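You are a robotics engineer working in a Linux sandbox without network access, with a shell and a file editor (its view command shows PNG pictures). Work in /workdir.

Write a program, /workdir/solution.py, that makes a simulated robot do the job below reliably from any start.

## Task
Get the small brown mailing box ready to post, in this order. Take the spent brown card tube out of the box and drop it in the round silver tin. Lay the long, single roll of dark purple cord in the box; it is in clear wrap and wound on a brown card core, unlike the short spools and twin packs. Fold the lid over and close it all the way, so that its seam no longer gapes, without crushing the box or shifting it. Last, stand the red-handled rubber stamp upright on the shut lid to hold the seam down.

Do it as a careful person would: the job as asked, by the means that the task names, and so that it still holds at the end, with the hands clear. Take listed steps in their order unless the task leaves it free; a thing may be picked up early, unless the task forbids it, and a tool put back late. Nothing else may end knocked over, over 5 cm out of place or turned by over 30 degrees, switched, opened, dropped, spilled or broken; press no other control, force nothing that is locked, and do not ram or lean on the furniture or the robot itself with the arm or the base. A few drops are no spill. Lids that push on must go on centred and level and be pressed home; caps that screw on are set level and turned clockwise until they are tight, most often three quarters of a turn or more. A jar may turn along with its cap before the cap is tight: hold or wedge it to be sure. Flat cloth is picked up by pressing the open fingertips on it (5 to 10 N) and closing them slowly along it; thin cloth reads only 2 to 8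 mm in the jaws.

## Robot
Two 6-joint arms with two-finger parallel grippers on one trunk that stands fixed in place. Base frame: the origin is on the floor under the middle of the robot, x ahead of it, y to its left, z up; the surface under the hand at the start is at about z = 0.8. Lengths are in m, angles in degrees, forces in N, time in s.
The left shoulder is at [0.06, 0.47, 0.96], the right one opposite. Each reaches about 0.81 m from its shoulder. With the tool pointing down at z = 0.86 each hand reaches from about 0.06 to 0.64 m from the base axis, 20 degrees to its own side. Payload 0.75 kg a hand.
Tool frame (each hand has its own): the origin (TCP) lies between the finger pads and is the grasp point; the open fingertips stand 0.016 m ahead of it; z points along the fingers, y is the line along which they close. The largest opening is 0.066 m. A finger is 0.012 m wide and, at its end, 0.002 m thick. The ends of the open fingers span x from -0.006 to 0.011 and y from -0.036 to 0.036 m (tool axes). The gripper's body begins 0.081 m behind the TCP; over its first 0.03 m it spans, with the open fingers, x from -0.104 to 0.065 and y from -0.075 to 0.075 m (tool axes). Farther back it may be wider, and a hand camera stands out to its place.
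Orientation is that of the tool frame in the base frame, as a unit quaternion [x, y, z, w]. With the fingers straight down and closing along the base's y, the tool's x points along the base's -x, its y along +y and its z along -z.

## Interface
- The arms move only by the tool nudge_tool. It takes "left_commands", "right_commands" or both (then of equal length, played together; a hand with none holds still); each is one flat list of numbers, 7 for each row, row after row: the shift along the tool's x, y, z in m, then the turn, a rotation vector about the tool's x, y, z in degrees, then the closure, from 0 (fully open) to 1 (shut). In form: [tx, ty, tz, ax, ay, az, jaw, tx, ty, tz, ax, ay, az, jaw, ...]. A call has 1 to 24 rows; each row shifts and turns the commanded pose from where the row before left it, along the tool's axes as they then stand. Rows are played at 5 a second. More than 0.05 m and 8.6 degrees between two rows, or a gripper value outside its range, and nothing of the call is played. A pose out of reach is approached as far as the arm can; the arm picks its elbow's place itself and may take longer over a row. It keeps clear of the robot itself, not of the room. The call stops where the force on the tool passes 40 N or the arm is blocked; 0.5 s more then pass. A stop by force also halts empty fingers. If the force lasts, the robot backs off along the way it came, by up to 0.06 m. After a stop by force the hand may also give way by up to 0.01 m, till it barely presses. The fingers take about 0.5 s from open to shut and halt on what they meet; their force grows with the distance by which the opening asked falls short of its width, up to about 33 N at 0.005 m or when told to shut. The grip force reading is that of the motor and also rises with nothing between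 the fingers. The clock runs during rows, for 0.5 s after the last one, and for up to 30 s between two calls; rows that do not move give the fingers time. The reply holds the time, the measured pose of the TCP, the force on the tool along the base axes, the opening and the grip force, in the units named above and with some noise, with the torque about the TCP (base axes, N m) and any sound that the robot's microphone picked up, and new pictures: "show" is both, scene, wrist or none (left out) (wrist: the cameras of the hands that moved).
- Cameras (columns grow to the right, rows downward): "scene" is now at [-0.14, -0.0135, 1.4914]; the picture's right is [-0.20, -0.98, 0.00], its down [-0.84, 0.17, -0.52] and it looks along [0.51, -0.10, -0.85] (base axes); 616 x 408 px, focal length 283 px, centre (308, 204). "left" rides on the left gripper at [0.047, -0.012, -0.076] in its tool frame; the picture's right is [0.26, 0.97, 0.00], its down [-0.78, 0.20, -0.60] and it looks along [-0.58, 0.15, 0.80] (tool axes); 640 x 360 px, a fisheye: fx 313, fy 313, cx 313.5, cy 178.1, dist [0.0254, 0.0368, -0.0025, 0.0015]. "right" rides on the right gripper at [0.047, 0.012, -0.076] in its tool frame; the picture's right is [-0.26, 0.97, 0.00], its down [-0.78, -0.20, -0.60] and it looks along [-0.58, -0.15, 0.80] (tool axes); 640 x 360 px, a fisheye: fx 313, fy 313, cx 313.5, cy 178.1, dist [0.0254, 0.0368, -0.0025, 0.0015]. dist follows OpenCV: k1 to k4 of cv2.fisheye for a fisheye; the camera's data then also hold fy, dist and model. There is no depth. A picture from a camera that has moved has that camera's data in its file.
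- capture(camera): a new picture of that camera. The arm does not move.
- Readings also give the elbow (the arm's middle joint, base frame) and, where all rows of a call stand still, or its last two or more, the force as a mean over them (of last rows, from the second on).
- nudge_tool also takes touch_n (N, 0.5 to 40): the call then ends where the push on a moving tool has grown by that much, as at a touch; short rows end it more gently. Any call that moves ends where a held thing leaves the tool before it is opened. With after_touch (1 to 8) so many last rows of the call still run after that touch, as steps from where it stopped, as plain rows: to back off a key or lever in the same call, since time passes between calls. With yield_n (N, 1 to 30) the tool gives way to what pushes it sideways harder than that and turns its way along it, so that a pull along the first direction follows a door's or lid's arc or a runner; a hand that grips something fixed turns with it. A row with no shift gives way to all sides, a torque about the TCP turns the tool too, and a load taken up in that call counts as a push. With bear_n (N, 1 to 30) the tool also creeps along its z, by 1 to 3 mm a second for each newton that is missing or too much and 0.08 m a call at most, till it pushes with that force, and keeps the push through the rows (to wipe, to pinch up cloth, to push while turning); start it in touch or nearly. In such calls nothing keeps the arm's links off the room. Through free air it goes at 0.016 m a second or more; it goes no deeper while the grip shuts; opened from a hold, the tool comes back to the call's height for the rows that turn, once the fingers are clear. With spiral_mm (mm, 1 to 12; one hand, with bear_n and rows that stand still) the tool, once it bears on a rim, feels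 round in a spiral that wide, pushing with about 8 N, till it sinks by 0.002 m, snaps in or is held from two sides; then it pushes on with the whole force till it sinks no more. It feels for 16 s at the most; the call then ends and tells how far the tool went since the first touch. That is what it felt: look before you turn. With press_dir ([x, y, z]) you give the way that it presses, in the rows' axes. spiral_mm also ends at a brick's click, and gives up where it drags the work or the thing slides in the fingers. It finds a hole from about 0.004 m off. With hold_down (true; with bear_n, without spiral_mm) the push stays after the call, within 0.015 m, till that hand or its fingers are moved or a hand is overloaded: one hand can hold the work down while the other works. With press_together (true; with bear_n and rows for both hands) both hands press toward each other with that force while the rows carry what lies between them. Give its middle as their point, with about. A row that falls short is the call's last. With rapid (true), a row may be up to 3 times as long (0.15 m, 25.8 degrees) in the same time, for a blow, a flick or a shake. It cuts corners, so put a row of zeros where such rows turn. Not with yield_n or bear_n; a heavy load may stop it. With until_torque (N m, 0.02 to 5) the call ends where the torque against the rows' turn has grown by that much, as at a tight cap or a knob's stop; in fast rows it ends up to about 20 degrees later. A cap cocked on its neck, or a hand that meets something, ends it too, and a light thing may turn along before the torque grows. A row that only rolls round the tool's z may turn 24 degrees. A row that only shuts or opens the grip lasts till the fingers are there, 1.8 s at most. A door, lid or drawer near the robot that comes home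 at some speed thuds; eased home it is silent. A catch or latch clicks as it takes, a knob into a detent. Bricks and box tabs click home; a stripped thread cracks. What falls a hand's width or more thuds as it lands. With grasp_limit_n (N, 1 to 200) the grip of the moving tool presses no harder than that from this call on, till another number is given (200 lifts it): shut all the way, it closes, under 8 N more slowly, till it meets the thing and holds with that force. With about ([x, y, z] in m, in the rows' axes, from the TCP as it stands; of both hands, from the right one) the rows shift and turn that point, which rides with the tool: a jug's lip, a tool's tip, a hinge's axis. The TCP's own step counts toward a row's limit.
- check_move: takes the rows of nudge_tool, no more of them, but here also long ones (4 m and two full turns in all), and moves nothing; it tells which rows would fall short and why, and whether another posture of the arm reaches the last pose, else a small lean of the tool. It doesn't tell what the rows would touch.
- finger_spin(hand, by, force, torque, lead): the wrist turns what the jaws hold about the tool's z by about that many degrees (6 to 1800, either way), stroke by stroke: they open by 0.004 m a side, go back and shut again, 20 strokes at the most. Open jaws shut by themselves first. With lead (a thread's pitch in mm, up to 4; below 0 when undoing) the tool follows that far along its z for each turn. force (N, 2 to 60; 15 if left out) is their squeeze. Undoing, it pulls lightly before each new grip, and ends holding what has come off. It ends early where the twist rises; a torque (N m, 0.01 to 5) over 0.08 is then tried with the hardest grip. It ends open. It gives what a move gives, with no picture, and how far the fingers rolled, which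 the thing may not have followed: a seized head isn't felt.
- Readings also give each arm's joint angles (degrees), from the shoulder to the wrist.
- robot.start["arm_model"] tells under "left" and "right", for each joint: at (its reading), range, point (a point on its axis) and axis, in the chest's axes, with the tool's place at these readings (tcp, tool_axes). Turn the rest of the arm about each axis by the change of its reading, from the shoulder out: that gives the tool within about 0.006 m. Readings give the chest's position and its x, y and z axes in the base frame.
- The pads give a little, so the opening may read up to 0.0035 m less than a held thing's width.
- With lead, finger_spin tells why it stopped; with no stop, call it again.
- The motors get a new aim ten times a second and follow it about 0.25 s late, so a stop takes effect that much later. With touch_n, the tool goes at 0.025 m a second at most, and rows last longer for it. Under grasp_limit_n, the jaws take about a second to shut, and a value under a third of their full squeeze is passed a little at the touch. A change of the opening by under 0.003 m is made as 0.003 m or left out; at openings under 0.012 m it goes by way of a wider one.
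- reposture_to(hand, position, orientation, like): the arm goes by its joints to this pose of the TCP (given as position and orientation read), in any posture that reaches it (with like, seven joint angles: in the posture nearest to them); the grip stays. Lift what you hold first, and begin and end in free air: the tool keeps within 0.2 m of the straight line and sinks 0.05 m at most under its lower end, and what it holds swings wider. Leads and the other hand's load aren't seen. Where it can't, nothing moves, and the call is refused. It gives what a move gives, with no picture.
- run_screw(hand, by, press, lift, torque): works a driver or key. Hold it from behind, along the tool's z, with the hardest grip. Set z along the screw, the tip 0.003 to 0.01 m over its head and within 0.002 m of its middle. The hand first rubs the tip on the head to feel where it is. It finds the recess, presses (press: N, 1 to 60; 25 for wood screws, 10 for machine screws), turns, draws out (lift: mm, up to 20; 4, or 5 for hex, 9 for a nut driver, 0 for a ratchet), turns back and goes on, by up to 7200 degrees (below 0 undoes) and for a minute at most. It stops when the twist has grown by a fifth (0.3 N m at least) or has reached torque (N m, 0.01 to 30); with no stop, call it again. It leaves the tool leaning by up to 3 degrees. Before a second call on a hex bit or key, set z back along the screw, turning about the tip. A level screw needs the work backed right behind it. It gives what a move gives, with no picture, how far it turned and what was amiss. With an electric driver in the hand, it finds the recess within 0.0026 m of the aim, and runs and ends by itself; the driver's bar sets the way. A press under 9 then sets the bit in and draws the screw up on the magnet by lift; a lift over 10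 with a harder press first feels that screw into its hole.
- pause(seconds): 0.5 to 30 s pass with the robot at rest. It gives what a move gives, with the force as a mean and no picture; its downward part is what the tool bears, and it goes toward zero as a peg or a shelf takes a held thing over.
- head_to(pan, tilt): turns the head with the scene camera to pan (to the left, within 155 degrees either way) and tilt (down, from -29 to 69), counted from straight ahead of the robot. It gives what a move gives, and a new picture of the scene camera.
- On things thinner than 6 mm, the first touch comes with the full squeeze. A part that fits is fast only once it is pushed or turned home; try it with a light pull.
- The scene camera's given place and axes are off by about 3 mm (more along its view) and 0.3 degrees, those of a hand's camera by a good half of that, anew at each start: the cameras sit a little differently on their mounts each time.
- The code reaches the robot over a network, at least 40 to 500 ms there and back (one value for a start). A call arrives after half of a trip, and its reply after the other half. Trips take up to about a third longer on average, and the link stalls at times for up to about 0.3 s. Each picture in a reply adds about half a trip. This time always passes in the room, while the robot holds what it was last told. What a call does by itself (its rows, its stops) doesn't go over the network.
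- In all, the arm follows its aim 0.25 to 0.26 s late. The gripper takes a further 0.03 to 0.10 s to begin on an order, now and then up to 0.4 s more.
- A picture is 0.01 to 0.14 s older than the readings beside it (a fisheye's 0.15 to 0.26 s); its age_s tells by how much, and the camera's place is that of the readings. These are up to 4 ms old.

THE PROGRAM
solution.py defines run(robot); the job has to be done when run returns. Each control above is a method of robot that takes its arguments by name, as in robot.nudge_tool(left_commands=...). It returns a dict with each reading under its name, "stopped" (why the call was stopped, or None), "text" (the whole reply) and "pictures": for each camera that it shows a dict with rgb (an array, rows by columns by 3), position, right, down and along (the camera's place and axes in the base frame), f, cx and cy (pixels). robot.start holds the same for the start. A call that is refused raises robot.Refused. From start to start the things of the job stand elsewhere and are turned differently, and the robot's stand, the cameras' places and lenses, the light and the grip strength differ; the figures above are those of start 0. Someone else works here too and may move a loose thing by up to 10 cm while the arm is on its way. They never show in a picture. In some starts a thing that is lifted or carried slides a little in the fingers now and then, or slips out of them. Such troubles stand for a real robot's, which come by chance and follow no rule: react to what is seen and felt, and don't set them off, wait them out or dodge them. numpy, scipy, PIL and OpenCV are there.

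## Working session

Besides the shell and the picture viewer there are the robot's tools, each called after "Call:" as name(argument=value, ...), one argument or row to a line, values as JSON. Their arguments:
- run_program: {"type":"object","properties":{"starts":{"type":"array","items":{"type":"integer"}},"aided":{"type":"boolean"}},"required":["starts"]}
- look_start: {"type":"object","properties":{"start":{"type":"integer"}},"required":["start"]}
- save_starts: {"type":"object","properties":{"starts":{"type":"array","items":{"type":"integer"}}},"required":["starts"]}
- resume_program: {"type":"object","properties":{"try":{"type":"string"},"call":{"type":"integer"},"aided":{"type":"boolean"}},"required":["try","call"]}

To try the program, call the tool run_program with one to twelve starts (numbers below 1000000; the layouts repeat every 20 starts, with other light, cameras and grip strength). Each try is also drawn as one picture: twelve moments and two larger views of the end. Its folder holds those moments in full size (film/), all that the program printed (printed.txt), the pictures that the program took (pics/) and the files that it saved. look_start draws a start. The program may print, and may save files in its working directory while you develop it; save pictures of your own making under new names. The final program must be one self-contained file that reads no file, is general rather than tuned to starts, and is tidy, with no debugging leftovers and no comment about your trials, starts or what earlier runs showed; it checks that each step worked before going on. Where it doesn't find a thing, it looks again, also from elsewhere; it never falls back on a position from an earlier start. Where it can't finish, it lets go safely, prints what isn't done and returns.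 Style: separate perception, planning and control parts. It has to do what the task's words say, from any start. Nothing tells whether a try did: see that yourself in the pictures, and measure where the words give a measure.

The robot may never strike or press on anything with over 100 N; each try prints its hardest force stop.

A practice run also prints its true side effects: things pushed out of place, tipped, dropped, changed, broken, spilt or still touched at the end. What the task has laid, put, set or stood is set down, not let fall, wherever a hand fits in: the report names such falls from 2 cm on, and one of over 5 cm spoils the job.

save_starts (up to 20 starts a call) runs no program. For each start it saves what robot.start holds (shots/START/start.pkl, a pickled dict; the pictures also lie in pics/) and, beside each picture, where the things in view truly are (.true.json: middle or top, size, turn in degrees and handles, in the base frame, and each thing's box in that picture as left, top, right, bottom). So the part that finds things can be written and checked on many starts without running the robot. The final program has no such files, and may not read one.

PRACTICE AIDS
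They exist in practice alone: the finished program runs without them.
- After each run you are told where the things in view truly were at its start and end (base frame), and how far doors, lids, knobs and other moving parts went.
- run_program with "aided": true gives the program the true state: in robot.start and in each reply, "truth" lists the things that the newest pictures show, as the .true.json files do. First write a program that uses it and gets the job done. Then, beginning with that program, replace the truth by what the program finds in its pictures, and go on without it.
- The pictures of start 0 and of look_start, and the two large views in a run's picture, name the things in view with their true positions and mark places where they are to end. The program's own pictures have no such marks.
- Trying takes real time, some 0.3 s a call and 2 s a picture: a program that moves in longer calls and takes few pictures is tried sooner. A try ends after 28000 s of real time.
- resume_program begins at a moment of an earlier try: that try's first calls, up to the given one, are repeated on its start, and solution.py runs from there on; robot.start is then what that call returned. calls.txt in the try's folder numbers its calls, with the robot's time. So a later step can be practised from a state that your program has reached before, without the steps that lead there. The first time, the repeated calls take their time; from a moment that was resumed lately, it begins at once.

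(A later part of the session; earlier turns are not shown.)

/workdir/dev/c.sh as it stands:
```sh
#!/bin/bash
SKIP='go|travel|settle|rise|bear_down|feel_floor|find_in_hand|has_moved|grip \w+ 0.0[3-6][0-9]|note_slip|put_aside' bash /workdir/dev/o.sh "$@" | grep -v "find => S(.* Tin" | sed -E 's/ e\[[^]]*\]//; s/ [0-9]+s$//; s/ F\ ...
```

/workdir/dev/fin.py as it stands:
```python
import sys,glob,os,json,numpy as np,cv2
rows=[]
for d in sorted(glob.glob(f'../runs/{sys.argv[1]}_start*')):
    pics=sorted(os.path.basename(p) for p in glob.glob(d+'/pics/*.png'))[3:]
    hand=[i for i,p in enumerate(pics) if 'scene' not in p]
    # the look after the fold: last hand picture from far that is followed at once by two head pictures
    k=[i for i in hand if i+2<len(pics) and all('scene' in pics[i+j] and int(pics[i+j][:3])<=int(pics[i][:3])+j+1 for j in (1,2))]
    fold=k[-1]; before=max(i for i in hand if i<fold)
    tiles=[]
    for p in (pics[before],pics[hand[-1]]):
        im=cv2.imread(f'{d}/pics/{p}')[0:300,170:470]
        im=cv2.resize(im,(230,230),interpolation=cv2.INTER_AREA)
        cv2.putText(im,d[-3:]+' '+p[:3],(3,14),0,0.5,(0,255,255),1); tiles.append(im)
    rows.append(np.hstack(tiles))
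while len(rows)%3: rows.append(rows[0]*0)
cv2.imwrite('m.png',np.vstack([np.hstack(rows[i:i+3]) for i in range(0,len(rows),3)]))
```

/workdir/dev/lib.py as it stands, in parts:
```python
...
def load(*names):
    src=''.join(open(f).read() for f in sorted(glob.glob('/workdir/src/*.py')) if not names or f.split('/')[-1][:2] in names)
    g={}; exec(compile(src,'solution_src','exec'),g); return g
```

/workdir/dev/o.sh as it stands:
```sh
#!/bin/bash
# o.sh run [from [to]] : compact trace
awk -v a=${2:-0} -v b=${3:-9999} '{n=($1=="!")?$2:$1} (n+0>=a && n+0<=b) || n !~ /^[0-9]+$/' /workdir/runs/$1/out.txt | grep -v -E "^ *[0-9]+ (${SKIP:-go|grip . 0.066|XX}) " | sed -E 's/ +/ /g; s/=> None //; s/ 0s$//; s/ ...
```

Call:
run_program(
  starts=[236,237,238,239,240,241,242,243,244,245,246,255],
)

```text
start 236: the program ran to its end; ended at 288 s after 98 calls; force stops 0; side effects: none; picture: runs/053_start236/film.png
truly, at the start (base frame, m): spent card core middle [0.39, 0.0, 0.825], turned -90.0 degrees; scrap tin top [0.408, -0.288, 0.804], turned 116.0 degrees; wrapped purple cone middle [0.444, 0.176, 0.815], turned -90.0 degrees; mailing box top [0.39, 0.0, 0.804], turned 90.0 degrees; mailing box lid middle [0.318, 0.0, 0.901], turned to 110.0 degrees (shut 0.0, open 115.0); rubber stamp middle [0.329, -0.186, 0.839], turned -121.0 degrees; mailing box top top [0.314, 0.0, 0.905], turned 90.0 degrees; scrap tin middle [0.408, -0.288, 0.825], turned 116.0 degrees; kraft mailing box middle [0.39, 0.0, 0.821], turned 90.0 degrees; bench scale tare button middle [0.544, -0.255, 0.819], slid to -0.0 (shut 0.0, open 0.002); navy twin pack middle [0.562, -0.06, 0.814], turned -93.0 degrees; prussian blue cord spool middle [0.603, 0.118,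 0.922], turned -90.0 degrees; whale-fall blue cord spool middle [0.603, 0.089, 0.922], turned -90.0 degrees; iceland blue cord spool middle [0.603, 0.148, 0.922], turned -90.0 degrees; jade blue cord spool middle [0.603, 0.059, 0.922], turned -90.0 degrees; slate twin pack middle [0.57, -0.014, 0.814], turned -110.0 degrees
truly, at the end (base frame, m): spent card core middle [0.404, -0.29, 0.825], turned 174.0 degrees; scrap tin top [0.408, -0.288, 0.804], turned 116.0 degrees; wrapped purple cone middle [0.39, -0.01, 0.819], turned -2.0 degrees; mailing box top [0.393, 0.0, 0.804], turned 90.0 degrees; mailing box lid middle [0.402, 0.0, 0.842], turned to -0.0 degrees (shut 0.0, open 115.0); rubber stamp middle [0.409, -0.002, 0.883], turned -106.0 degrees; mailing box top top [0.408, 0.0, 0.844], turned 90.0 degrees; sponge middle [0.32, -0.6, 0.816]; scrap tin middle [0.408, -0.288, 0.825], turned 116.0 degrees; empty bobbin middle [0.535, 0.545, 0.822], turned 110.0 degrees; empty bobbin middle [0.525, 0.59, 0.822], turned 70.0 degrees; wrapped ivory spool middle [0.554, 0.443, 0.814], turned 46.0 degrees; wrapped coral spool middle [0.538, 0.336, 0.814], turned 72.0 degrees; wrapped lilac spool middle [0.527, 0.291, 0.814], turned 174.0 degrees; red cord sample sachet middle [0.55, -0.565, 0.801], turned -86.0 degrees; blue cord cone middle [0.605, 0.5, 0.862], turned -90.0 degrees
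truly, parts that move: mailing box lid turns from 0 (shut) to 115 (open) degrees: 110 at the start, -0 to 110.5 on the way, -0 at the end; bench scale tare button slides from 0 (shut) to 2 (open) mm: -0 at the start, -0 to -0 on the way, -0 at the end; spray bottle trigger turns from 0 (shut) to 20 (open) degrees: -0 at the start, -0 to -0 on the way, -0 at the end
The box is ready to post.

start 237: the program ran to its end; ended at 251 s after 108 calls; force stops 0; side effects: none; picture: runs/053_start237/film.png
truly, at the start (base frame, m): spent card core middle [0.39, 0.05, 0.825], turned -90.0 degrees; scrap tin top [0.417, -0.159, 0.804], turned 1.0 degrees; wrapped purple cone middle [0.444, 0.226, 0.815], turned -90.0 degrees; mailing box top [0.39, 0.05, 0.804], turned 90.0 degrees; mailing box lid middle [0.318, 0.05, 0.901], turned to 110.0 degrees (shut 0.0, open 115.0); rubber stamp middle [0.346, -0.078, 0.839], turned 81.0 degrees; mailing box top top [0.314, 0.05, 0.905], turned 90.0 degrees; scrap tin middle [0.417, -0.159, 0.825], turned 1.0 degrees; kraft mailing box middle [0.39, 0.05, 0.821], turned 90.0 degrees; iceland blue cord spool middle [0.603, 0.198, 0.922], turned -90.0 degrees; prussian blue cord spool middle [0.603, 0.168, 0.922], turned -90.0 degrees; whale-fall blue cord spool middle [0.603, 0.139, 0.922], turned -90.0 degrees; jade blue cord spool middle [0.603, 0.109, 0.922], turned -90.0 degrees; sea blue cord spool middle [0.632, 0.197, 0.956], turned -90.0 degrees; wave blue cord spool middle [0.632, 0.168, 0.956], turned -90.0 degrees; moonlight blue cord spool middle [0.632, 0.138, 0.956], turned -90.0 degrees
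truly, at the end (base frame, m): spent card core middle [0.422, -0.152, 0.825], turned -162.0 degrees; mailing box top [0.39, 0.047, 0.804], turned 90.0 degrees; mailing box lid middle [0.399, 0.047, 0.842], turned to -0.0 degrees (shut 0.0, open 115.0); rubber stamp middle [0.413, 0.045, 0.883], turned 96.0 degrees; mailing box top top [0.405, 0.047, 0.844], turned 90.0 degrees; sponge middle [0.32, -0.55, 0.816]; spray bottle trigger middle [0.388, -0.757, 1.025], turned to -0.0 degrees (shut 0.0, open 20.0); wrapped coral spool middle [0.538, 0.386, 0.814], turned 72.0 degrees; wrapped lilac spool middle [0.527, 0.342, 0.814], turned 174.0 degrees; wrapped ivory spool middle [0.554, 0.494, 0.814], turned 46.0 degrees; red cord sample sachet middle [0.55, -0.515, 0.801], turned -86.0 degrees; spray bottle middle [0.42, -0.775, 0.935], turned -30.0 degrees; green cord sample sachet middle [0.54, -0.595, 0.801], turned -96.0 degrees; scrap tin middle [0.417, -0.159, 0.825], turned 1.0 degrees; blossom twin pack middle [0.585, 0.439, 0.814], turned -52.0 degrees; blue cord cone middle [0.605, 0.55, 0.862], turned -90.0 degrees
truly, parts that move: mailing box lid turns from 0 (shut) to 115 (open) degrees: 110 at the start, -0 to 110.6 on the way, -0 at the end; bench scale tare button slides from 0 (shut) to 2 (open) mm: -0 at the start, -0 to -0 on the way, -0 at the end; spray bottle trigger turns from 0 (shut) to 20 (open) degrees: -0 at the start, -0 to -0 on the way, -0 at the end
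! 81 None ['heard: thud']
The box is ready to post.

start 238: the program ran to its end; ended at 249 s after 92 calls; force stops 0; side effects: none; picture: runs/053_start238/film.png
truly, at the start (base frame, m): spent card core middle [0.39, 0.05, 0.825], turned -90.0 degrees; scrap tin top [0.421, -0.076, 0.804], turned 13.0 degrees; wrapped purple cone middle [0.444, 0.226, 0.815], turned -90.0 degrees; mailing box top [0.39, 0.05, 0.804], turned 90.0 degrees; mailing box lid middle [0.318, 0.05, 0.901], turned to 110.0 degrees (shut 0.0, open 115.0); rubber stamp middle [0.38, -0.212, 0.839], turned 82.0 degrees; mailing box top top [0.314, 0.05, 0.905], turned 90.0 degrees; scrap tin middle [0.421, -0.076, 0.825], turned 13.0 degrees; kraft mailing box middle [0.39, 0.05, 0.821], turned 90.0 degrees; iceland blue cord spool middle [0.603, 0.198, 0.922], turned -90.0 degrees; prussian blue cord spool middle [0.603, 0.168, 0.922], turned -90.0 degrees; whale-fall blue cord spool middle [0.603, 0.139, 0.922], turned -90.0 degrees; jade blue cord spool middle [0.603, 0.109, 0.922], turned -90.0 degrees; sea blue cord spool middle [0.632, 0.197, 0.956], turned -90.0 degrees; wave blue cord spool middle [0.632, 0.168, 0.956], turned -90.0 degrees; moonlight blue cord spool middle [0.632, 0.138, 0.956], turned -90.0 degrees
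truly, at the end (base frame, m): spent card core middle [0.429, -0.081, 0.825], turned -37.0 degrees; mailing box lid middle [0.403, 0.049, 0.842], turned to -0.0 degrees (shut 0.0, open 115.0); rubber stamp middle [0.421, 0.05, 0.883], turned 82.0 degrees; mailing box top top [0.409, 0.049, 0.844], turned 90.0 degrees; sponge middle [0.32, -0.55, 0.816]; spray bottle trigger middle [0.388, -0.757, 1.025], turned to -0.0 degrees (shut 0.0, open 20.0); wrapped coral spool middle [0.538, 0.386, 0.814], turned 72.0 degrees; wrapped lilac spool middle [0.527, 0.342, 0.814], turned 174.0 degrees; wrapped ivory spool middle [0.554, 0.494, 0.814], turned 46.0 degrees; red cord sample sachet middle [0.55, -0.515, 0.801], turned -86.0 degrees; spray bottle middle [0.42, -0.775, 0.935], turned -30.0 degrees; green cord sample sachet middle [0.54, -0.595, 0.801], turned -96.0 degrees; blossom twin pack middle [0.585, 0.439, 0.814], turned -52.0 degrees; blue cord cone middle [0.605, 0.55, 0.862], turned -90.0 degrees
truly, parts that move: mailing box lid turns from 0 (shut) to 115 (open) degrees: 110 at the start, -0 to 110.5 on the way, -0 at the end; bench scale tare button slides from 0 (shut) to 2 (open) mm: -0 at the start, -0 to -0 on the way, -0 at the end; spray bottle trigger turns from 0 (shut) to 20 (open) degrees: -0 at the start, -0 to -0 on the way, -0 at the end
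The box is ready to post.

start 239: the program ran to its end; ended at 329 s after 123 calls; force stops 0; side effects: none; picture: runs/053_start239/film.png
truly, at the start (base frame, m): spent card core middle [0.39, 0.05, 0.825], turned -90.0 degrees; scrap tin top [0.319, -0.092, 0.804], turned 7.0 degrees; wrapped purple cone middle [0.444, 0.226, 0.815], turned -90.0 degrees; mailing box top [0.39, 0.05, 0.804], turned 90.0 degrees; mailing box lid middle [0.318, 0.05, 0.901], turned to 110.0 degrees (shut 0.0, open 115.0); rubber stamp middle [0.344, -0.358, 0.839], turned 59.0 degrees; mailing box top top [0.314, 0.05, 0.905], turned 90.0 degrees; scrap tin middle [0.319, -0.092, 0.825], turned 7.0 degrees; kraft mailing box middle [0.39, 0.05, 0.821], turned 90.0 degrees; prussian blue cord spool middle [0.603, 0.168, 0.922], turned -90.0 degrees; iceland blue cord spool middle [0.603, 0.198, 0.922], turned -90.0 degrees; whale-fall blue cord spool middle [0.603, 0.139, 0.922], turned -90.0 degrees; bench scale tare button middle [0.544, -0.205, 0.819], slid to -0.0 (shut 0.0, open 0.002); jade blue cord spool middle [0.603, 0.109, 0.922], turned -90.0 degrees; wave blue cord spool middle [0.632, 0.168, 0.956], turned -90.0 degrees; sea blue cord spool middle [0.632, 0.197, 0.956], turned -90.0 degrees
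truly, at the end (base frame, m): spent card core middle [0.32, -0.083, 0.826], turned -141.0 degrees; scrap tin top [0.319, -0.092, 0.804], turned 7.0 degrees; mailing box top [0.392, 0.049, 0.804], turned 90.0 degrees; mailing box lid middle [0.401, 0.049, 0.842], turned to -0.0 degrees (shut 0.0, open 115.0); rubber stamp middle [0.412, 0.044, 0.883], turned 119.0 degrees; mailing box top top [0.407, 0.049, 0.844], turned 90.0 degrees; sponge middle [0.32, -0.55, 0.816]; wrapped coral spool middle [0.538, 0.386, 0.814], turned 72.0 degrees; wrapped lilac spool middle [0.527, 0.342, 0.814], turned 174.0 degrees; wrapped ivory spool middle [0.554, 0.494, 0.814], turned 46.0 degrees; red cord sample sachet middle [0.55, -0.515, 0.801], turned -86.0 degrees; spray bottle middle [0.42, -0.775, 0.935], turned -30.0 degrees; green cord sample sachet middle [0.54, -0.595, 0.801], turned -96.0 degrees; blossom twin pack middle [0.585, 0.439, 0.814], turned -52.0 degrees; blue cord cone middle [0.605, 0.55, 0.862], turned -90.0 degrees; scrap tin middle [0.319, -0.092, 0.825], turned 7.0 degrees
truly, parts that move: mailing box lid turns from 0 (shut) to 115 (open) degrees: 110 at the start, -0 to 110.1 on the way, -0 at the end; bench scale tare button slides from 0 (shut) to 2 (open) mm: -0 at the start, -0 to -0 on the way, -0 at the end; spray bottle trigger turns from 0 (shut) to 20 (open) degrees: -0 at the start, -0 to -0 on the way, -0 at the end
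! 64 None ['heard: thud']
The box is ready to post.

start 240: the program ran to its end; ended at 230 s after 98 calls; force stops 0; side effects: none; picture: runs/053_start240/film.png
truly, at the start (base frame, m): spent card core middle [0.39, 0.0, 0.825], turned -90.0 degrees; scrap tin top [0.449, -0.274, 0.804], turned -103.0 degrees; wrapped purple cone middle [0.444, 0.176, 0.815], turned -90.0 degrees; mailing box top [0.39, 0.0, 0.804], turned 90.0 degrees; mailing box lid middle [0.318, 0.0, 0.901], turned to 110.0 degrees (shut 0.0, open 115.0); rubber stamp middle [0.276, -0.201, 0.839], turned -111.0 degrees; mailing box top top [0.314, 0.0, 0.905], turned 90.0 degrees; kraft mailing box middle [0.39, 0.0, 0.821], turned 90.0 degrees; scrap tin middle [0.449, -0.274, 0.825], turned -103.0 degrees; bench scale tare button middle [0.544, -0.255, 0.819], slid to -0.0 (shut 0.0, open 0.002); whale-fall blue cord spool middle [0.603, 0.089, 0.922], turned -90.0 degrees; prussian blue cord spool middle [0.603, 0.118, 0.922], turned -90.0 degrees; jade blue cord spool middle [0.603, 0.059, 0.922], turned -90.0 degrees; iceland blue cord spool middle [0.603, 0.148, 0.922], turned -90.0 degrees; navy twin pack middle [0.562, -0.06, 0.814], turned -93.0 degrees; kraft sample tray middle [0.62, 0.08, 0.944], turned -90.0 degrees
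truly, at the end (base frame, m): spent card core middle [0.442, -0.275, 0.825], turned -179.0 degrees; scrap tin top [0.448, -0.273, 0.804], turned -102.0 degrees; wrapped purple cone middle [0.391, 0.0, 0.818], turned -179.0 degrees; mailing box top [0.392, 0.002, 0.804], turned 90.0 degrees; mailing box lid middle [0.401, 0.002, 0.842], turned to -0.0 degrees (shut 0.0, open 115.0); rubber stamp middle [0.411, 0.003, 0.883], turned -95.0 degrees; mailing box top top [0.407, 0.002, 0.844], turned 90.0 degrees; sponge middle [0.32, -0.6, 0.816]; scrap tin middle [0.448, -0.273, 0.825], turned -102.0 degrees; spray bottle trigger middle [0.388, -0.807, 1.025], turned to -0.0 degrees (shut 0.0, open 20.0); wrapped ivory spool middle [0.554, 0.444, 0.814], turned 46.0 degrees; wrapped coral spool middle [0.538, 0.336, 0.814], turned 72.0 degrees; wrapped lilac spool middle [0.527, 0.292, 0.814], turned 174.0 degrees; red cord sample sachet middle [0.55, -0.565, 0.801], turned -86.0 degrees; blue cord cone middle [0.605, 0.5, 0.862], turned -90.0 degrees; blossom twin pack middle [0.585, 0.389, 0.814], turned -52.0 degrees
truly, parts that move: mailing box lid turns from 0 (shut) to 115 (open) degrees: 110 at the start, -0 to 110.1 on the way, -0 at the end; bench scale tare button slides from 0 (shut) to 2 (open) mm: -0 at the start, -0 to -0 on the way, -0 at the end; spray bottle trigger turns from 0 (shut) to 20 (open) degrees: -0 at the start, -0 to -0 on the way, -0 at the end
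The box is ready to post.

start 241: the program ran to its end; ended at 256 s after 94 calls; force stops 0; side effects: none; picture: runs/053_start241/film.png
truly, at the start (base frame, m): spent card core middle [0.39, 0.0, 0.825], turned -90.0 degrees; scrap tin top [0.327, -0.153, 0.804], turned 58.0 degrees; wrapped purple cone middle [0.444, 0.176, 0.815], turned -90.0 degrees; mailing box top [0.39, 0.0, 0.804], turned 90.0 degrees; mailing box lid middle [0.318, 0.0, 0.901], turned to 110.0 degrees (shut 0.0, open 115.0); rubber stamp middle [0.267, -0.297, 0.839], turned 113.0 degrees; mailing box top top [0.314, 0.0, 0.905], turned 90.0 degrees; scrap tin middle [0.327, -0.153, 0.825], turned 58.0 degrees; kraft mailing box middle [0.39, 0.0, 0.821], turned 90.0 degrees; bench scale tare button middle [0.544, -0.255, 0.819], slid to -0.0 (shut 0.0, open 0.002); whale-fall blue cord spool middle [0.603, 0.089, 0.922], turned -90.0 degrees; prussian blue cord spool middle [0.603, 0.118, 0.922], turned -90.0 degrees; jade blue cord spool middle [0.603, 0.059, 0.922], turned -90.0 degrees; iceland blue cord spool middle [0.603, 0.148, 0.922], turned -90.0 degrees; navy twin pack middle [0.562, -0.06, 0.814], turned -93.0 degrees; kraft sample tray middle [0.62, 0.08, 0.944], turned -90.0 degrees
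truly, at the end (base frame, m): spent card core middle [0.32, -0.159, 0.825], turned -164.0 degrees; scrap tin top [0.327, -0.153, 0.804], turned 59.0 degrees; mailing box top [0.391, 0.0, 0.804], turned 90.0 degrees; mailing box lid middle [0.401, 0.0, 0.842], turned to -0.0 degrees (shut 0.0, open 115.0); rubber stamp middle [0.41, 0.003, 0.883], turned 127.0 degrees; mailing box top top [0.406, 0.0, 0.844], turned 90.0 degrees; sponge middle [0.32, -0.6, 0.816]; spray bottle trigger middle [0.388, -0.807, 1.025], turned to -0.0 degrees (shut 0.0, open 20.0); scrap tin middle [0.327, -0.153, 0.825], turned 59.0 degrees; empty bobbin middle [0.535, 0.545, 0.822], turned 110.0 degrees; empty bobbin middle [0.525, 0.59, 0.822], turned 70.0 degrees; wrapped ivory spool middle [0.554, 0.444, 0.814], turned 46.0 degrees; wrapped coral spool middle [0.538, 0.336, 0.814], turned 72.0 degrees; wrapped lilac spool middle [0.527, 0.292, 0.814], turned 174.0 degrees; red cord sample sachet middle [0.55, -0.565, 0.801], turned -86.0 degrees; blue cord cone middle [0.605, 0.5, 0.862], turned -90.0 degrees
truly, parts that move: mailing box lid turns from 0 (shut) to 115 (open) degrees: 110 at the start, -0 to 110.1 on the way, -0 at the end; bench scale tare button slides from 0 (shut) to 2 (open) mm: -0 at the start, -0 to -0 on the way, -0 at the end; spray bottle trigger turns from 0 (shut) to 20 (open) degrees: -0 at the start, -0 to -0 on the way, -0 at the end
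! 67 None ['heard: thud']
The box is ready to post.

start 242: the program ran to its end; ended at 269 s after 95 calls; force stops 0; side effects: none; picture: runs/053_start242/film.png
truly, at the start (base frame, m): scrap tin top [0.303, -0.207, 0.804], turned -32.0 degrees; wrapped purple cone middle [0.444, 0.176, 0.815], turned -90.0 degrees; mailing box lid middle [0.318, 0.0, 0.901], turned to 110.0 degrees (shut 0.0, open 115.0); rubber stamp middle [0.41, -0.277, 0.839], turned -136.0 degrees; mailing box top top [0.314, 0.0, 0.905], turned 90.0 degrees; scrap tin middle [0.303, -0.207, 0.825], turned -32.0 degrees; kraft mailing box middle [0.39, 0.0, 0.821], turned 90.0 degrees; prussian blue cord spool middle [0.603, 0.118, 0.922], turned -90.0 degrees; whale-fall blue cord spool middle [0.603, 0.089, 0.922], turned -90.0 degrees; iceland blue cord spool middle [0.603, 0.148, 0.922], turned -90.0 degrees; jade blue cord spool middle [0.603, 0.059, 0.922], turned -90.0 degrees; wave blue cord spool middle [0.632, 0.118, 0.956], turned -90.0 degrees; kraft sample tray middle [0.62, 0.08, 0.944], turned -90.0 degrees; wrapped dusky rose spool middle [0.549, 0.158, 0.815], turned -17.0 degrees; moonlight blue cord spool middle [0.632, 0.088, 0.956], turned -90.0 degrees; sea blue cord spool middle [0.632, 0.147, 0.956], turned -90.0 degrees
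truly, at the end (base frame, m): spent card core middle [0.3, -0.212, 0.825], turned -168.0 degrees; scrap tin top [0.303, -0.207, 0.804], turned -32.0 degrees; wrapped purple cone middle [0.388, -0.001, 0.818], turned -178.0 degrees; mailing box top [0.394, 0.001, 0.804], turned 90.0 degrees; mailing box lid middle [0.403, 0.001, 0.842], turned to -0.0 degrees (shut 0.0, open 115.0); rubber stamp middle [0.414, -0.001, 0.883], turned -107.0 degrees; mailing box top top [0.409, 0.001, 0.844], turned 90.0 degrees; sponge middle [0.32, -0.6, 0.816]; scrap tin middle [0.303, -0.207, 0.825], turned -32.0 degrees; wrapped ivory spool middle [0.554, 0.444, 0.814], turned 46.0 degrees; wrapped coral spool middle [0.538, 0.336, 0.814], turned 72.0 degrees; wrapped lilac spool middle [0.527, 0.292, 0.814], turned 174.0 degrees; red cord sample sachet middle [0.55, -0.565, 0.801], turned -86.0 degrees; blue cord cone middle [0.605, 0.5, 0.862], turned -90.0 degrees; blossom twin pack middle [0.585, 0.389, 0.814], turned -52.0 degrees; green cord sample sachet middle [0.54, -0.645, 0.801], turned -96.0 degrees
truly, parts that move: mailing box lid turns from 0 (shut) to 115 (open) degrees: 110 at the start, -0 to 114.6 on the way, -0 at the end; bench scale tare button slides from 0 (shut) to 2 (open) mm: -0 at the start, -0 to -0 on the way, -0 at the end; spray bottle trigger turns from 0 (shut) to 20 (open) degrees: -0 at the start, -0 to -0 on the way, -0 at the end
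The box is ready to post.

start 243: the program ran to its end; ended at 225 s after 91 calls; force stops 0; side effects: none; picture: runs/053_start243/film.png
truly, at the start (base frame, m): spent card core middle [0.39, 0.0, 0.825], turned -90.0 degrees; scrap tin top [0.453, -0.295, 0.804], turned -91.0 degrees; wrapped purple cone middle [0.444, 0.176, 0.815], turned -90.0 degrees; mailing box top [0.39, 0.0, 0.804], turned 90.0 degrees; mailing box lid middle [0.318, 0.0, 0.901], turned to 110.0 degrees (shut 0.0, open 115.0); rubber stamp middle [0.333, -0.304, 0.839], turned 86.0 degrees; mailing box top top [0.314, 0.0, 0.905], turned 90.0 degrees; kraft mailing box middle [0.39, 0.0, 0.821], turned 90.0 degrees; scrap tin middle [0.453, -0.295, 0.825], turned -91.0 degrees; bench scale tare button middle [0.544, -0.255, 0.819], slid to -0.0 (shut 0.0, open 0.002); navy twin pack middle [0.562, -0.06, 0.814], turned -93.0 degrees; jade blue cord spool middle [0.603, 0.059, 0.922], turned -90.0 degrees; whale-fall blue cord spool middle [0.603, 0.089, 0.922], turned -90.0 degrees; prussian blue cord spool middle [0.603, 0.118, 0.922], turned -90.0 degrees; iceland blue cord spool middle [0.603, 0.148, 0.922], turned -90.0 degrees; moonlight blue cord spool middle [0.632, 0.088, 0.956], turned -90.0 degrees
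truly, at the end (base frame, m): spent card core middle [0.448, -0.298, 0.825], turned 178.0 degrees; scrap tin top [0.453, -0.295, 0.804], turned -91.0 degrees; wrapped purple cone middle [0.388, 0.0, 0.818], turned -180.0 degrees; mailing box top [0.391, 0.002, 0.804], turned 90.0 degrees; mailing box lid middle [0.4, 0.002, 0.842], turned to -0.0 degrees (shut 0.0, open 115.0); rubber stamp middle [0.411, 0.003, 0.883], turned 117.0 degrees; mailing box top top [0.406, 0.002, 0.844], turned 90.0 degrees; sponge middle [0.32, -0.6, 0.816]; scrap tin middle [0.453, -0.295, 0.825], turned -91.0 degrees; empty bobbin middle [0.525, 0.59, 0.822], turned 70.0 degrees; wrapped ivory spool middle [0.554, 0.443, 0.814], turned 46.0 degrees; wrapped coral spool middle [0.538, 0.336, 0.814], turned 72.0 degrees; wrapped lilac spool middle [0.527, 0.291, 0.814], turned 174.0 degrees; red cord sample sachet middle [0.55, -0.565, 0.801], turned -86.0 degrees; blue cord cone middle [0.605, 0.5, 0.862], turned -90.0 degrees; blossom twin pack middle [0.585, 0.389, 0.814], turned -52.0 degrees
truly, parts that move: mailing box lid turns from 0 (shut) to 115 (open) degrees: 110 at the start, -0 to 110.1 on the way, -0 at the end; bench scale tare button slides from 0 (shut) to 2 (open) mm: -0 at the start, -0 to -0 on the way, -0 at the end; spray bottle trigger turns from 0 (shut) to 20 (open) degrees: -0 at the start, -0 to -0 on the way, -0 at the end; printer power switch turns from -12 (shut) to 12 (open) degrees: -12 at the start, -12 to -12 on the way, -12 at the end
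The box is ready to post.

start 244: the program ran to its end; ended at 244 s after 97 calls; force stops 0; side effects: none; picture: runs/053_start244/film.png
truly, at the start (base frame, m): spent card core middle [0.39, 0.0, 0.825], turned -90.0 degrees; scrap tin top [0.445, -0.243, 0.804], turned 166.0 degrees; wrapped purple cone middle [0.444, 0.176, 0.815], turned -90.0 degrees; mailing box top [0.39, 0.0, 0.804], turned 90.0 degrees; mailing box lid middle [0.318, 0.0, 0.901], turned to 110.0 degrees (shut 0.0, open 115.0); rubber stamp middle [0.368, -0.342, 0.839], turned -89.0 degrees; mailing box top top [0.314, 0.0, 0.905], turned 90.0 degrees; scrap tin middle [0.445, -0.243, 0.825], turned 166.0 degrees; bench scale tare button middle [0.544, -0.255, 0.819], slid to -0.0 (shut 0.0, open 0.002); kraft mailing box middle [0.39, 0.0, 0.821], turned 90.0 degrees; navy twin pack middle [0.562, -0.06, 0.814], turned -93.0 degrees; whale-fall blue cord spool middle [0.603, 0.089, 0.922], turned -90.0 degrees; prussian blue cord spool middle [0.603, 0.118, 0.922], turned -90.0 degrees; jade blue cord spool middle [0.603, 0.059, 0.922], turned -90.0 degrees; iceland blue cord spool middle [0.603, 0.148, 0.922], turned -90.0 degrees; bench scale middle [0.63, -0.2, 0.809], turned -90.0 degrees
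truly, at the end (base frame, m): spent card core middle [0.44, -0.245, 0.825], turned -179.0 degrees; scrap tin top [0.445, -0.243, 0.804], turned 166.0 degrees; wrapped purple cone middle [0.379, 0.001, 0.818], turned -177.0 degrees; mailing box top [0.393, 0.002, 0.804], turned 91.0 degrees; mailing box lid middle [0.403, 0.002, 0.842], turned to -0.0 degrees (shut 0.0, open 115.0); rubber stamp middle [0.412, 0.003, 0.883], turned -58.0 degrees; mailing box top top [0.408, 0.002, 0.844], turned 91.0 degrees; sponge middle [0.32, -0.6, 0.816]; scrap tin middle [0.445, -0.243, 0.825], turned 166.0 degrees; spray bottle trigger middle [0.388, -0.807, 1.025], turned to -0.0 degrees (shut 0.0, open 20.0); wrapped ivory spool middle [0.554, 0.443, 0.814], turned 46.0 degrees; wrapped coral spool middle [0.538, 0.336, 0.814], turned 72.0 degrees; red cord sample sachet middle [0.55, -0.565, 0.801], turned -86.0 degrees; wrapped lilac spool middle [0.527, 0.291, 0.814], turned 174.0 degrees; blue cord cone middle [0.605, 0.5, 0.862], turned -90.0 degrees; blossom twin pack middle [0.585, 0.389, 0.814], turned -52.0 degrees
truly, parts that move: mailing box lid turns from 0 (shut) to 115 (open) degrees: 110 at the start, -0 to 110.3 on the way, -0 at the end; bench scale tare button slides from 0 (shut) to 2 (open) mm: -0 at the start, -0 to -0 on the way, -0 at the end; spray bottle trigger turns from 0 (shut) to 20 (open) degrees: -0 at the start, -0 to -0 on the way, -0 at the end
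! 68 None ['heard: thud']
The box is ready to post.

start 245: the program ran to its end; ended at 251 s after 92 calls; force stops 0; side effects: none; picture: runs/053_start245/film.png
truly, at the start (base frame, m): spent card core middle [0.39, 0.1, 0.825], turned -90.0 degrees; scrap tin top [0.412, -0.088, 0.804], turned -139.0 degrees; wrapped purple cone middle [0.444, 0.276, 0.815], turned -90.0 degrees; mailing box top [0.39, 0.1, 0.804], turned 90.0 degrees; mailing box lid middle [0.318, 0.1, 0.901], turned to 110.0 degrees (shut 0.0, open 115.0); rubber stamp middle [0.3, -0.183, 0.839], turned 72.0 degrees; mailing box top top [0.314, 0.1, 0.905], turned 90.0 degrees; scrap tin middle [0.412, -0.088, 0.825], turned -139.0 degrees; kraft mailing box middle [0.39, 0.1, 0.821], turned 90.0 degrees; prussian blue cord spool middle [0.603, 0.218, 0.922], turned -90.0 degrees; whale-fall blue cord spool middle [0.603, 0.189, 0.922], turned -90.0 degrees; iceland blue cord spool middle [0.603, 0.248, 0.922], turned -90.0 degrees; bench scale tare button middle [0.544, -0.155, 0.819], slid to -0.0 (shut 0.0, open 0.002); jade blue cord spool middle [0.603, 0.159, 0.922], turned -90.0 degrees; wave blue cord spool middle [0.632, 0.218, 0.956], turned -90.0 degrees; moonlight blue cord spool middle [0.632, 0.188, 0.956], turned -90.0 degrees
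truly, at the end (base frame, m): spent card core middle [0.417, -0.093, 0.825], turned -43.0 degrees; scrap tin top [0.412, -0.088, 0.804], turned -139.0 degrees; mailing box top [0.392, 0.098, 0.804], turned 90.0 degrees; mailing box lid middle [0.401, 0.098, 0.842], turned to -0.0 degrees (shut 0.0, open 115.0); rubber stamp middle [0.411, 0.099, 0.883], turned 74.0 degrees; mailing box top top [0.407, 0.098, 0.844], turned 90.0 degrees; sponge middle [0.32, -0.5, 0.816]; spray bottle trigger middle [0.388, -0.707, 1.025], turned to -0.0 degrees (shut 0.0, open 20.0); spray bottle middle [0.42, -0.725, 0.935], turned -30.0 degrees; wrapped lilac spool middle [0.527, 0.391, 0.814], turned 174.0 degrees; wrapped coral spool middle [0.538, 0.436, 0.814], turned 72.0 degrees; red cord sample sachet middle [0.55, -0.465, 0.801], turned -86.0 degrees; green cord sample sachet middle [0.54, -0.545, 0.801], turned -96.0 degrees; wrapped ivory spool middle [0.554, 0.543, 0.814], turned 46.0 degrees; empty bobbin middle [0.535, 0.645, 0.822], turned 110.0 degrees; blossom twin pack middle [0.585, 0.489, 0.814], turned -52.0 degrees
truly, parts that move: mailing box lid turns from 0 (shut) to 115 (open) degrees: 110 at the start, -0 to 110.2 on the way, -0 at the end; bench scale tare button slides from 0 (shut) to 2 (open) mm: -0 at the start, -0 to -0 on the way, -0 at the end; spray bottle trigger turns from 0 (shut) to 20 (open) degrees: -0 at the start, -0 to -0 on the way, -0 at the end
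The box is ready to post.

start 246: the program ran to its end; ended at 243 s after 97 calls; force stops 0; side effects: none; picture: runs/053_start246/film.png
truly, at the start (base frame, m): spent card core middle [0.39, 0.0, 0.825], turned -90.0 degrees; scrap tin top [0.44, -0.137, 0.804], turned 20.0 degrees; wrapped purple cone middle [0.444, 0.176, 0.815], turned -90.0 degrees; mailing box top [0.39, 0.0, 0.804], turned 90.0 degrees; mailing box lid middle [0.318, 0.0, 0.901], turned to 110.0 degrees (shut 0.0, open 115.0); rubber stamp middle [0.296, -0.259, 0.839], turned -105.0 degrees; mailing box top top [0.314, 0.0, 0.905], turned 90.0 degrees; scrap tin middle [0.44, -0.137, 0.825], turned 20.0 degrees; kraft mailing box middle [0.39, 0.0, 0.821], turned 90.0 degrees; bench scale tare button middle [0.544, -0.255, 0.819], slid to -0.0 (shut 0.0, open 0.002); navy twin pack middle [0.562, -0.06, 0.814], turned -93.0 degrees; prussian blue cord spool middle [0.603, 0.118, 0.922], turned -90.0 degrees; whale-fall blue cord spool middle [0.603, 0.089, 0.922], turned -90.0 degrees; iceland blue cord spool middle [0.603, 0.148, 0.922], turned -90.0 degrees; jade blue cord spool middle [0.603, 0.059, 0.922], turned -90.0 degrees; slate twin pack middle [0.57, -0.014, 0.814], turned -110.0 degrees
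truly, at the end (base frame, m): spent card core middle [0.441, -0.141, 0.825], turned -78.0 degrees; scrap tin top [0.44, -0.137, 0.804], turned 20.0 degrees; wrapped purple cone middle [0.387, -0.001, 0.818], turned -179.0 degrees; mailing box top [0.391, 0.001, 0.804], turned 90.0 degrees; mailing box lid middle [0.4, 0.002, 0.842], turned to -0.0 degrees (shut 0.0, open 115.0); rubber stamp middle [0.41, 0.002, 0.883], turned -90.0 degrees; mailing box top top [0.406, 0.002, 0.844], turned 90.0 degrees; sponge middle [0.32, -0.6, 0.816]; empty bobbin middle [0.535, 0.545, 0.822], turned 110.0 degrees; empty bobbin middle [0.525, 0.59, 0.822], turned 70.0 degrees; wrapped ivory spool middle [0.554, 0.443, 0.814], turned 46.0 degrees; wrapped coral spool middle [0.538, 0.336, 0.814], turned 72.0 degrees; red cord sample sachet middle [0.55, -0.565, 0.801], turned -86.0 degrees; wrapped lilac spool middle [0.527, 0.291, 0.814], turned 174.0 degrees; blue cord cone middle [0.605, 0.5, 0.862], turned -90.0 degrees; bench scale tare button middle [0.544, -0.255, 0.819], slid to -0.0 (shut 0.0, open 0.002)
truly, parts that move: mailing box lid turns from 0 (shut) to 115 (open) degrees: 110 at the start, -0 to 110.1 on the way, -0 at the end; bench scale tare button slides from 0 (shut) to 2 (open) mm: -0 at the start, -0 to -0 on the way, -0 at the end; spray bottle trigger turns from 0 (shut) to 20 (open) degrees: -0 at the start, -0 to -0 on the way, -0 at the end
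The box is ready to post.

start 255: the program ran to its end; ended at 321 s after 119 calls; force stops 0; side effects: none; picture: runs/053_start255/film.png
truly, at the start (base frame, m): spent card core middle [0.39, 0.05, 0.825], turned -90.0 degrees; scrap tin top [0.296, -0.128, 0.804], turned -77.0 degrees; wrapped purple cone middle [0.444, 0.226, 0.815], turned -90.0 degrees; mailing box top [0.39, 0.05, 0.804], turned 90.0 degrees; mailing box lid middle [0.318, 0.05, 0.901], turned to 110.0 degrees (shut 0.0, open 115.0); rubber stamp middle [0.394, -0.27, 0.839], turned 16.0 degrees; mailing box top top [0.314, 0.05, 0.905], turned 90.0 degrees; kraft mailing box middle [0.39, 0.05, 0.821], turned 90.0 degrees; scrap tin middle [0.296, -0.128, 0.825], turned -77.0 degrees; jade blue cord spool middle [0.603, 0.109, 0.922], turned -90.0 degrees; whale-fall blue cord spool middle [0.603, 0.139, 0.922], turned -90.0 degrees; prussian blue cord spool middle [0.603, 0.168, 0.922], turned -90.0 degrees; iceland blue cord spool middle [0.603, 0.198, 0.922], turned -90.0 degrees; kraft sample tray middle [0.62, 0.13, 0.944], turned -90.0 degrees; moonlight blue cord spool middle [0.632, 0.138, 0.956], turned -90.0 degrees; wrapped striped spool middle [0.557, 0.082, 0.813], turned -106.0 degrees
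truly, at the end (base frame, m): spent card core middle [0.292, -0.133, 0.825], turned -93.0 degrees; scrap tin top [0.296, -0.128, 0.804], turned -77.0 degrees; mailing box top [0.39, 0.049, 0.804], turned 90.0 degrees; mailing box lid middle [0.399, 0.049, 0.842], turned to -0.0 degrees (shut 0.0, open 115.0); rubber stamp middle [0.41, 0.053, 0.883], turned 16.0 degrees; mailing box top top [0.405, 0.049, 0.844], turned 90.0 degrees; sponge middle [0.32, -0.55, 0.816]; spray bottle trigger middle [0.388, -0.757, 1.025], turned to -0.0 degrees (shut 0.0, open 20.0); scrap tin middle [0.296, -0.128, 0.825], turned -77.0 degrees; wrapped coral spool middle [0.538, 0.386, 0.814], turned 72.0 degrees; wrapped lilac spool middle [0.527, 0.342, 0.814], turned 174.0 degrees; red cord sample sachet middle [0.55, -0.515, 0.801], turned -86.0 degrees; spray bottle middle [0.42, -0.775, 0.935], turned -30.0 degrees; wrapped ivory spool middle [0.554, 0.494, 0.814], turned 46.0 degrees; empty bobbin middle [0.535, 0.595, 0.822], turned 110.0 degrees; green cord sample sachet middle [0.54, -0.595, 0.801], turned -96.0 degrees
truly, parts that move: mailing box lid turns from 0 (shut) to 115 (open) degrees: 110 at the start, -0 to 110.2 on the way, -0 at the end; bench scale tare button slides from 0 (shut) to 2 (open) mm: -0 at the start, -0 to -0 on the way, -0 at the end; spray bottle trigger turns from 0 (shut) to 20 (open) degrees: -0 at the start, -0 to -0 on the way, -0 at the end; printer power switch turns from -12 (shut) to 12 (open) degrees: -12 at the start, -12 to -12 on the way, -12 at the end
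! 71 stopped in row 4 (left hand): the held thing left the tool; the commanded pose is now the measured one []
! 91 None ['heard: thud']
The box is ready to post.
```

```bash
cd /workdir/dev; python3 n11.py 053; cd ..; grep -a -h -E "grip (left|right) 0 28" runs/053_start*/out.txt | sed 's/.*\(w0\.[0-9]*\).*/\1/' | tr '\n' ' '; echo; for s in 239:68 255:28; do echo == $s; bash dev/c.sh 053_start${s%:*} ${s#*:} 200 | grep -v -E "read_label|align =>| lower | grip " | cut -c1-130 | head -24; done; cd dev; python3 fin.py 053
```

```text
-0.1 053_start240 dz -0 dJ [ 0.6  1.5 -2.5] pitch est +4 0.80
0.0 053_start236 dz -1 dJ [ 0.8  1.5 -2.3] pitch est +1 0.76
0.0 053_start244 dz +1 dJ [ 0.5  1.3 -2.1] pitch est +2 0.72
0.0 053_start255 dz +6 dJ [ 0.7  0.9 -2.1] pitch est +2 0.79
0.2 053_start237 dz +2 dJ [ 1.3  0.9 -3.3] pitch est -1 0.93
0.4 053_start238 dz +3 dJ [ 0.4  1.6 -2.7] pitch est +0 0.90
0.5 053_start242 dz -4 dJ [ 0.6  2.3 -3.5] pitch est -1 0.77
0.7 053_start239 dz +1 dJ [ 1.   0.8 -2.8] pitch est +1 0.98
1.0 053_start245 dz +2 dJ [ 1.3  0.8 -1.4] pitch est -1 0.91
1.0 053_start246 dz +2 dJ [ 0.6  1.4 -2.7] pitch est -1 0.81
2.6 053_start241 dz +3 dJ [ 0.6  1.2 -2.9] pitch est -3 0.81
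3.7 053_start243 dz +5 dJ [ 0.7  0.5 -1.8] pitch est -4 0.81
w0.043 w0.043 w0.041 w0.043 w0.044 w0.043 w0.043 w0.043 w0.043 w0.043 w0.043 w0.043 w0.043 w0.040 
== 239:68
 70 find => S(.97 Box[.3904 .0511] yaw .0 lid .8)
 71 find => S(.97 Box[.3904 .0511] yaw .0 lid .8)
 74 find => S(.94 Stamp[.3408 -.3572 .7996] z[0 -.01 1])
 74 plan_move => T(8.3 R ([.341 -.358 .863] <15,18,0>) -> ([.405 .052 .905] <60,18,0>) Box)
 80 pick R Stamp ([.341 -.358 .863] <15,18,0>) 0 => True
 83 put R <60,18,0> => False
 91 put R <59,18,0> => True
 92 find => S(.34 Box[.3901 .0507] yaw -.3 lid -4.6)
 94 find => S(.97 Box[.3905 .0512] yaw -.0 lid .8)
 98 find => S(.91 Stamp[.2626 .051 .7994] z[0 -0 1]) d[0 0 1]
 98 plan_move => T(.4 L ([.263 .051 .862] <-60,18,0>) -> ([.408 .051 .905] <-45,18,0>) Box)
 101 pick L Stamp ([.263 .051 .862] <-60,18,0>) 0 => False
 102 find => S(.53 Box[.3904 .0515] yaw .5 lid -.1)
 105 find => S(.81 Stamp[.2634 .06 .7991] z[-0 .01 1]) d[0 -1 1]
 105 plan_move => T(.4 L ([.263 .06 .862] <-60,18,0>) -> ([.408 .051 .905] <-45,18,0>) Box)
 111 pick L Stamp ([.263 .06 .862] <-60,18,0>) 1 => True
 119 put L <-45,18,0> => True
 122 find => S(.92 Stamp[.4102 .0466 .8436] z[.01 0 1])
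The box is ready to post.
== 255:28
 31 find => S(.98 Box[.3821 .0496] yaw .9 lid 109.4)
 33 find => S(.76 Roll?[.4271 .2147 .8149] z[1 0 -0])
 33 plan_move => T(8.7 L ([.426 .217 .82] <0,10,0>) -> ([.376 .061 .83] <-86,10,-16>) Box)
 40 pick L 0 => True
 49 put L <-86,10,-16> => False
 49 put L <-86,10,-16> => False
 49 put L <-86,10,-16> => False
 49 put L <-86,10,-16> => False
 49 put L <-86,10,-16> => False
 57 set_down L
 58 find => S(.98 Box[.382 .0497] yaw 1.0 lid 109.3)
 62 find => S(.90 Roll^[.3402 .2252 .8151] z[-.02 1 0])
 64 find => S(.92 Roll?[.3416 .2314 .8147] z[-.04 1 0])
 64 plan_move => T(8.4 L ([.342 .232 .824] <-88,2,0>) -> ([.382 .05 .83] <-89,2,-8>) Box)
! 71 stopped in row 4 (L hand): the held thing L the tool
 72 pick L 0 => True
 79 find => S(.94 Box[.3816 .0494] yaw 1.1 lid 109.7)
 84 put L <-89,2,-8> => True
 87 find => S(.94 Roll?[.3765 .0502 .8192] z[-.02 1 0])
! 91 None ['heard: thud']
 97 find => S(.86 Box[.3853 .0485] yaw -.5 lid .2)
 98 find => S(.86 Box[.3854 .0487] yaw -.4 lid .2)
 101 find => S(.87 Stamp[.391 -.2703 .7995] z[0 0 1]) d[0 0 1]
 101 plan_move => T(2.9 R ([.391 -.27 .862] <60,26,0>) -> ([.4 .05 .905] <60,26,0>) Box)
```

View /workdir/dev/m.png

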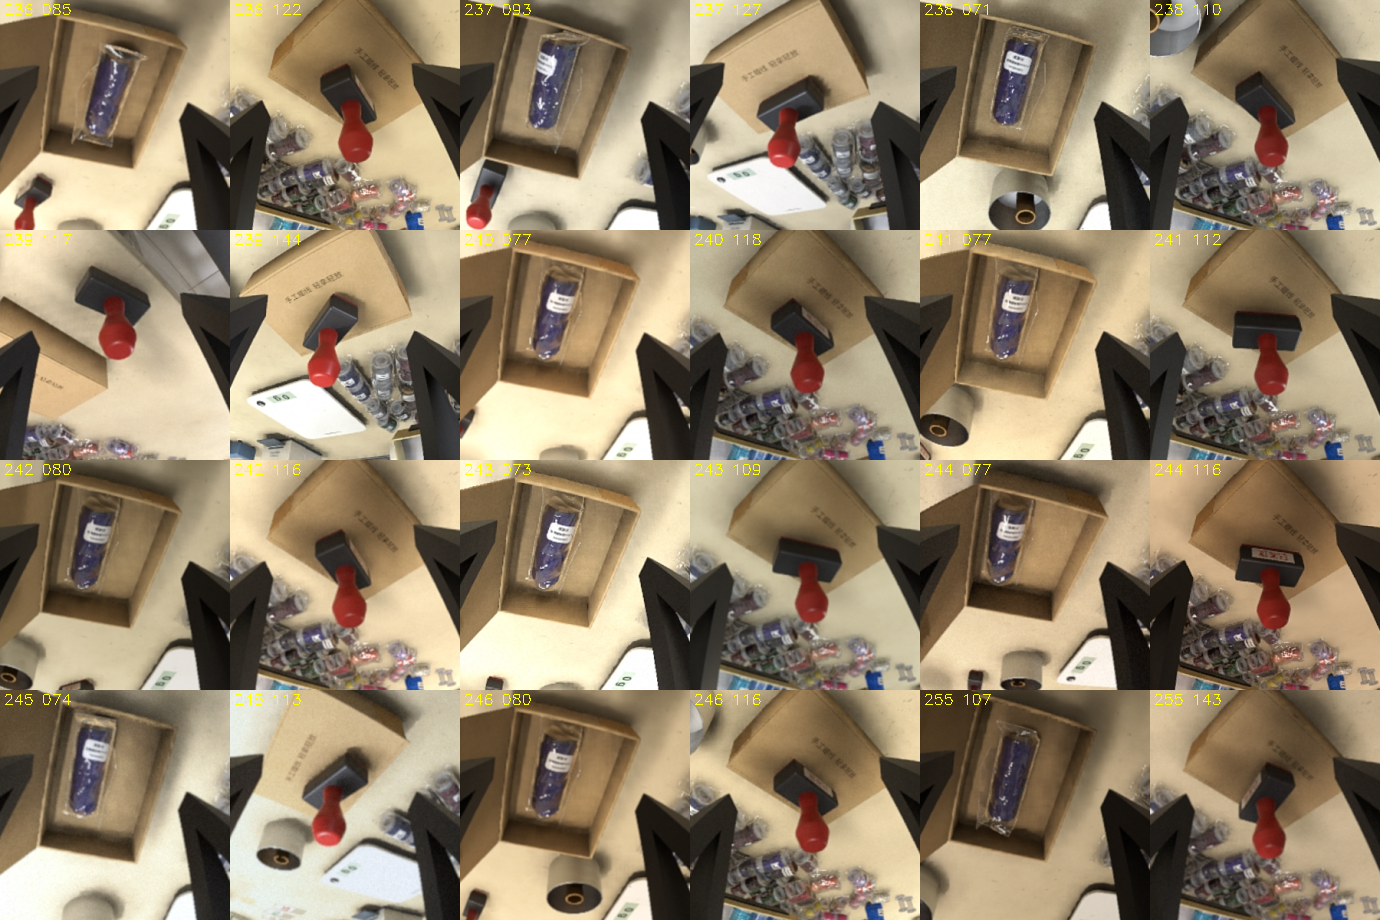

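```bash
cd /workdir; grep -a -E "^ *(8[0-9]|10[01]) (find_in_hand|align|lower|bear_down)" runs/053_start239/out.txt | cut -c1-190; python3 - <<'EOF'
import pickle
log=pickle.load(open('/workdir/runs/053_start255/log.pkl','rb'))
print([(i,log[i]['call'][0][:5],log[i]['left_width']) for i in list(range(38,52))+list(range(69,80))])
EOF
```

```text
  83 find_in_hand Stamp[ 0.0183 -0.      0.058 ] z[-0.31  0.   -0.95] => S(0.85 Stamp[0.0182 0.0006 0.0566] z[-0.28 -0.02 -0.96]) 1s
  83 align  => S(0.64 Box[0.3874 0.052 ] yaw 0.6 lid -2.6) d[-1.  1. -1.] e[-0.5 -0.3  0.4  2.1  0.7 -1. ] 0s
  85 find_in_hand Stamp[0.0182 0.0006 0.0566] z[-0.28 -0.02 -0.96] => S(0.92 Stamp[0.0176 0.0009 0.0559] z[-0.26 -0.02 -0.97]) 1s
  89 bear_down right 0.020 3 => None at [0.2621 0.0541 0.8577] w0.023 F[ -6. -16.   4.] s[0. 0. 0. 0. 0. 0.] 0s
  89 lower right ([0.261 0.054 0.857] <59,15,-1>) => True 0s
 101 align  => S(0.99 Stamp[0.263  0.0514 0.7994] z[ 0. -0.  1.]) d[-5. -6.  4.] e[ 1.1 -0.8  0.4 -3.3  1.4  3.6] 0s
[(38, 'nudge', 0.0655), (39, 'nudge', 0.0429), (40, 'nudge', 0.0429), (41, 'nudge', 0.0429), (42, 'nudge', 0.0429), (43, 'nudge', 0.0429), (44, 'nudge', 0.0429), (45, 'nudge', 0.0429), (46, 'nudge', 0.0429), (47, 'nudge', 0.0429), (48, 'nudge', 0.0403), (49, 'pause', 0.0393), (50, 'nudge', 0.0393), (51, 'nudge', 0.0393), (69, 'nudge', 0.066), (70, 'nudge', 0.0403), (71, 'nudge', 0.0307), (72, 'pause', 0.0307), (73, 'nudge', 0.0307), (74, 'nudge', 0.0307), (75, 'nudge', 0.0307), (76, 'nudge', 0.0304), (77, 'nudge', 0.0304), (78, 'nudge', 0.0304), (79, 'head_', 0.0304)]
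```

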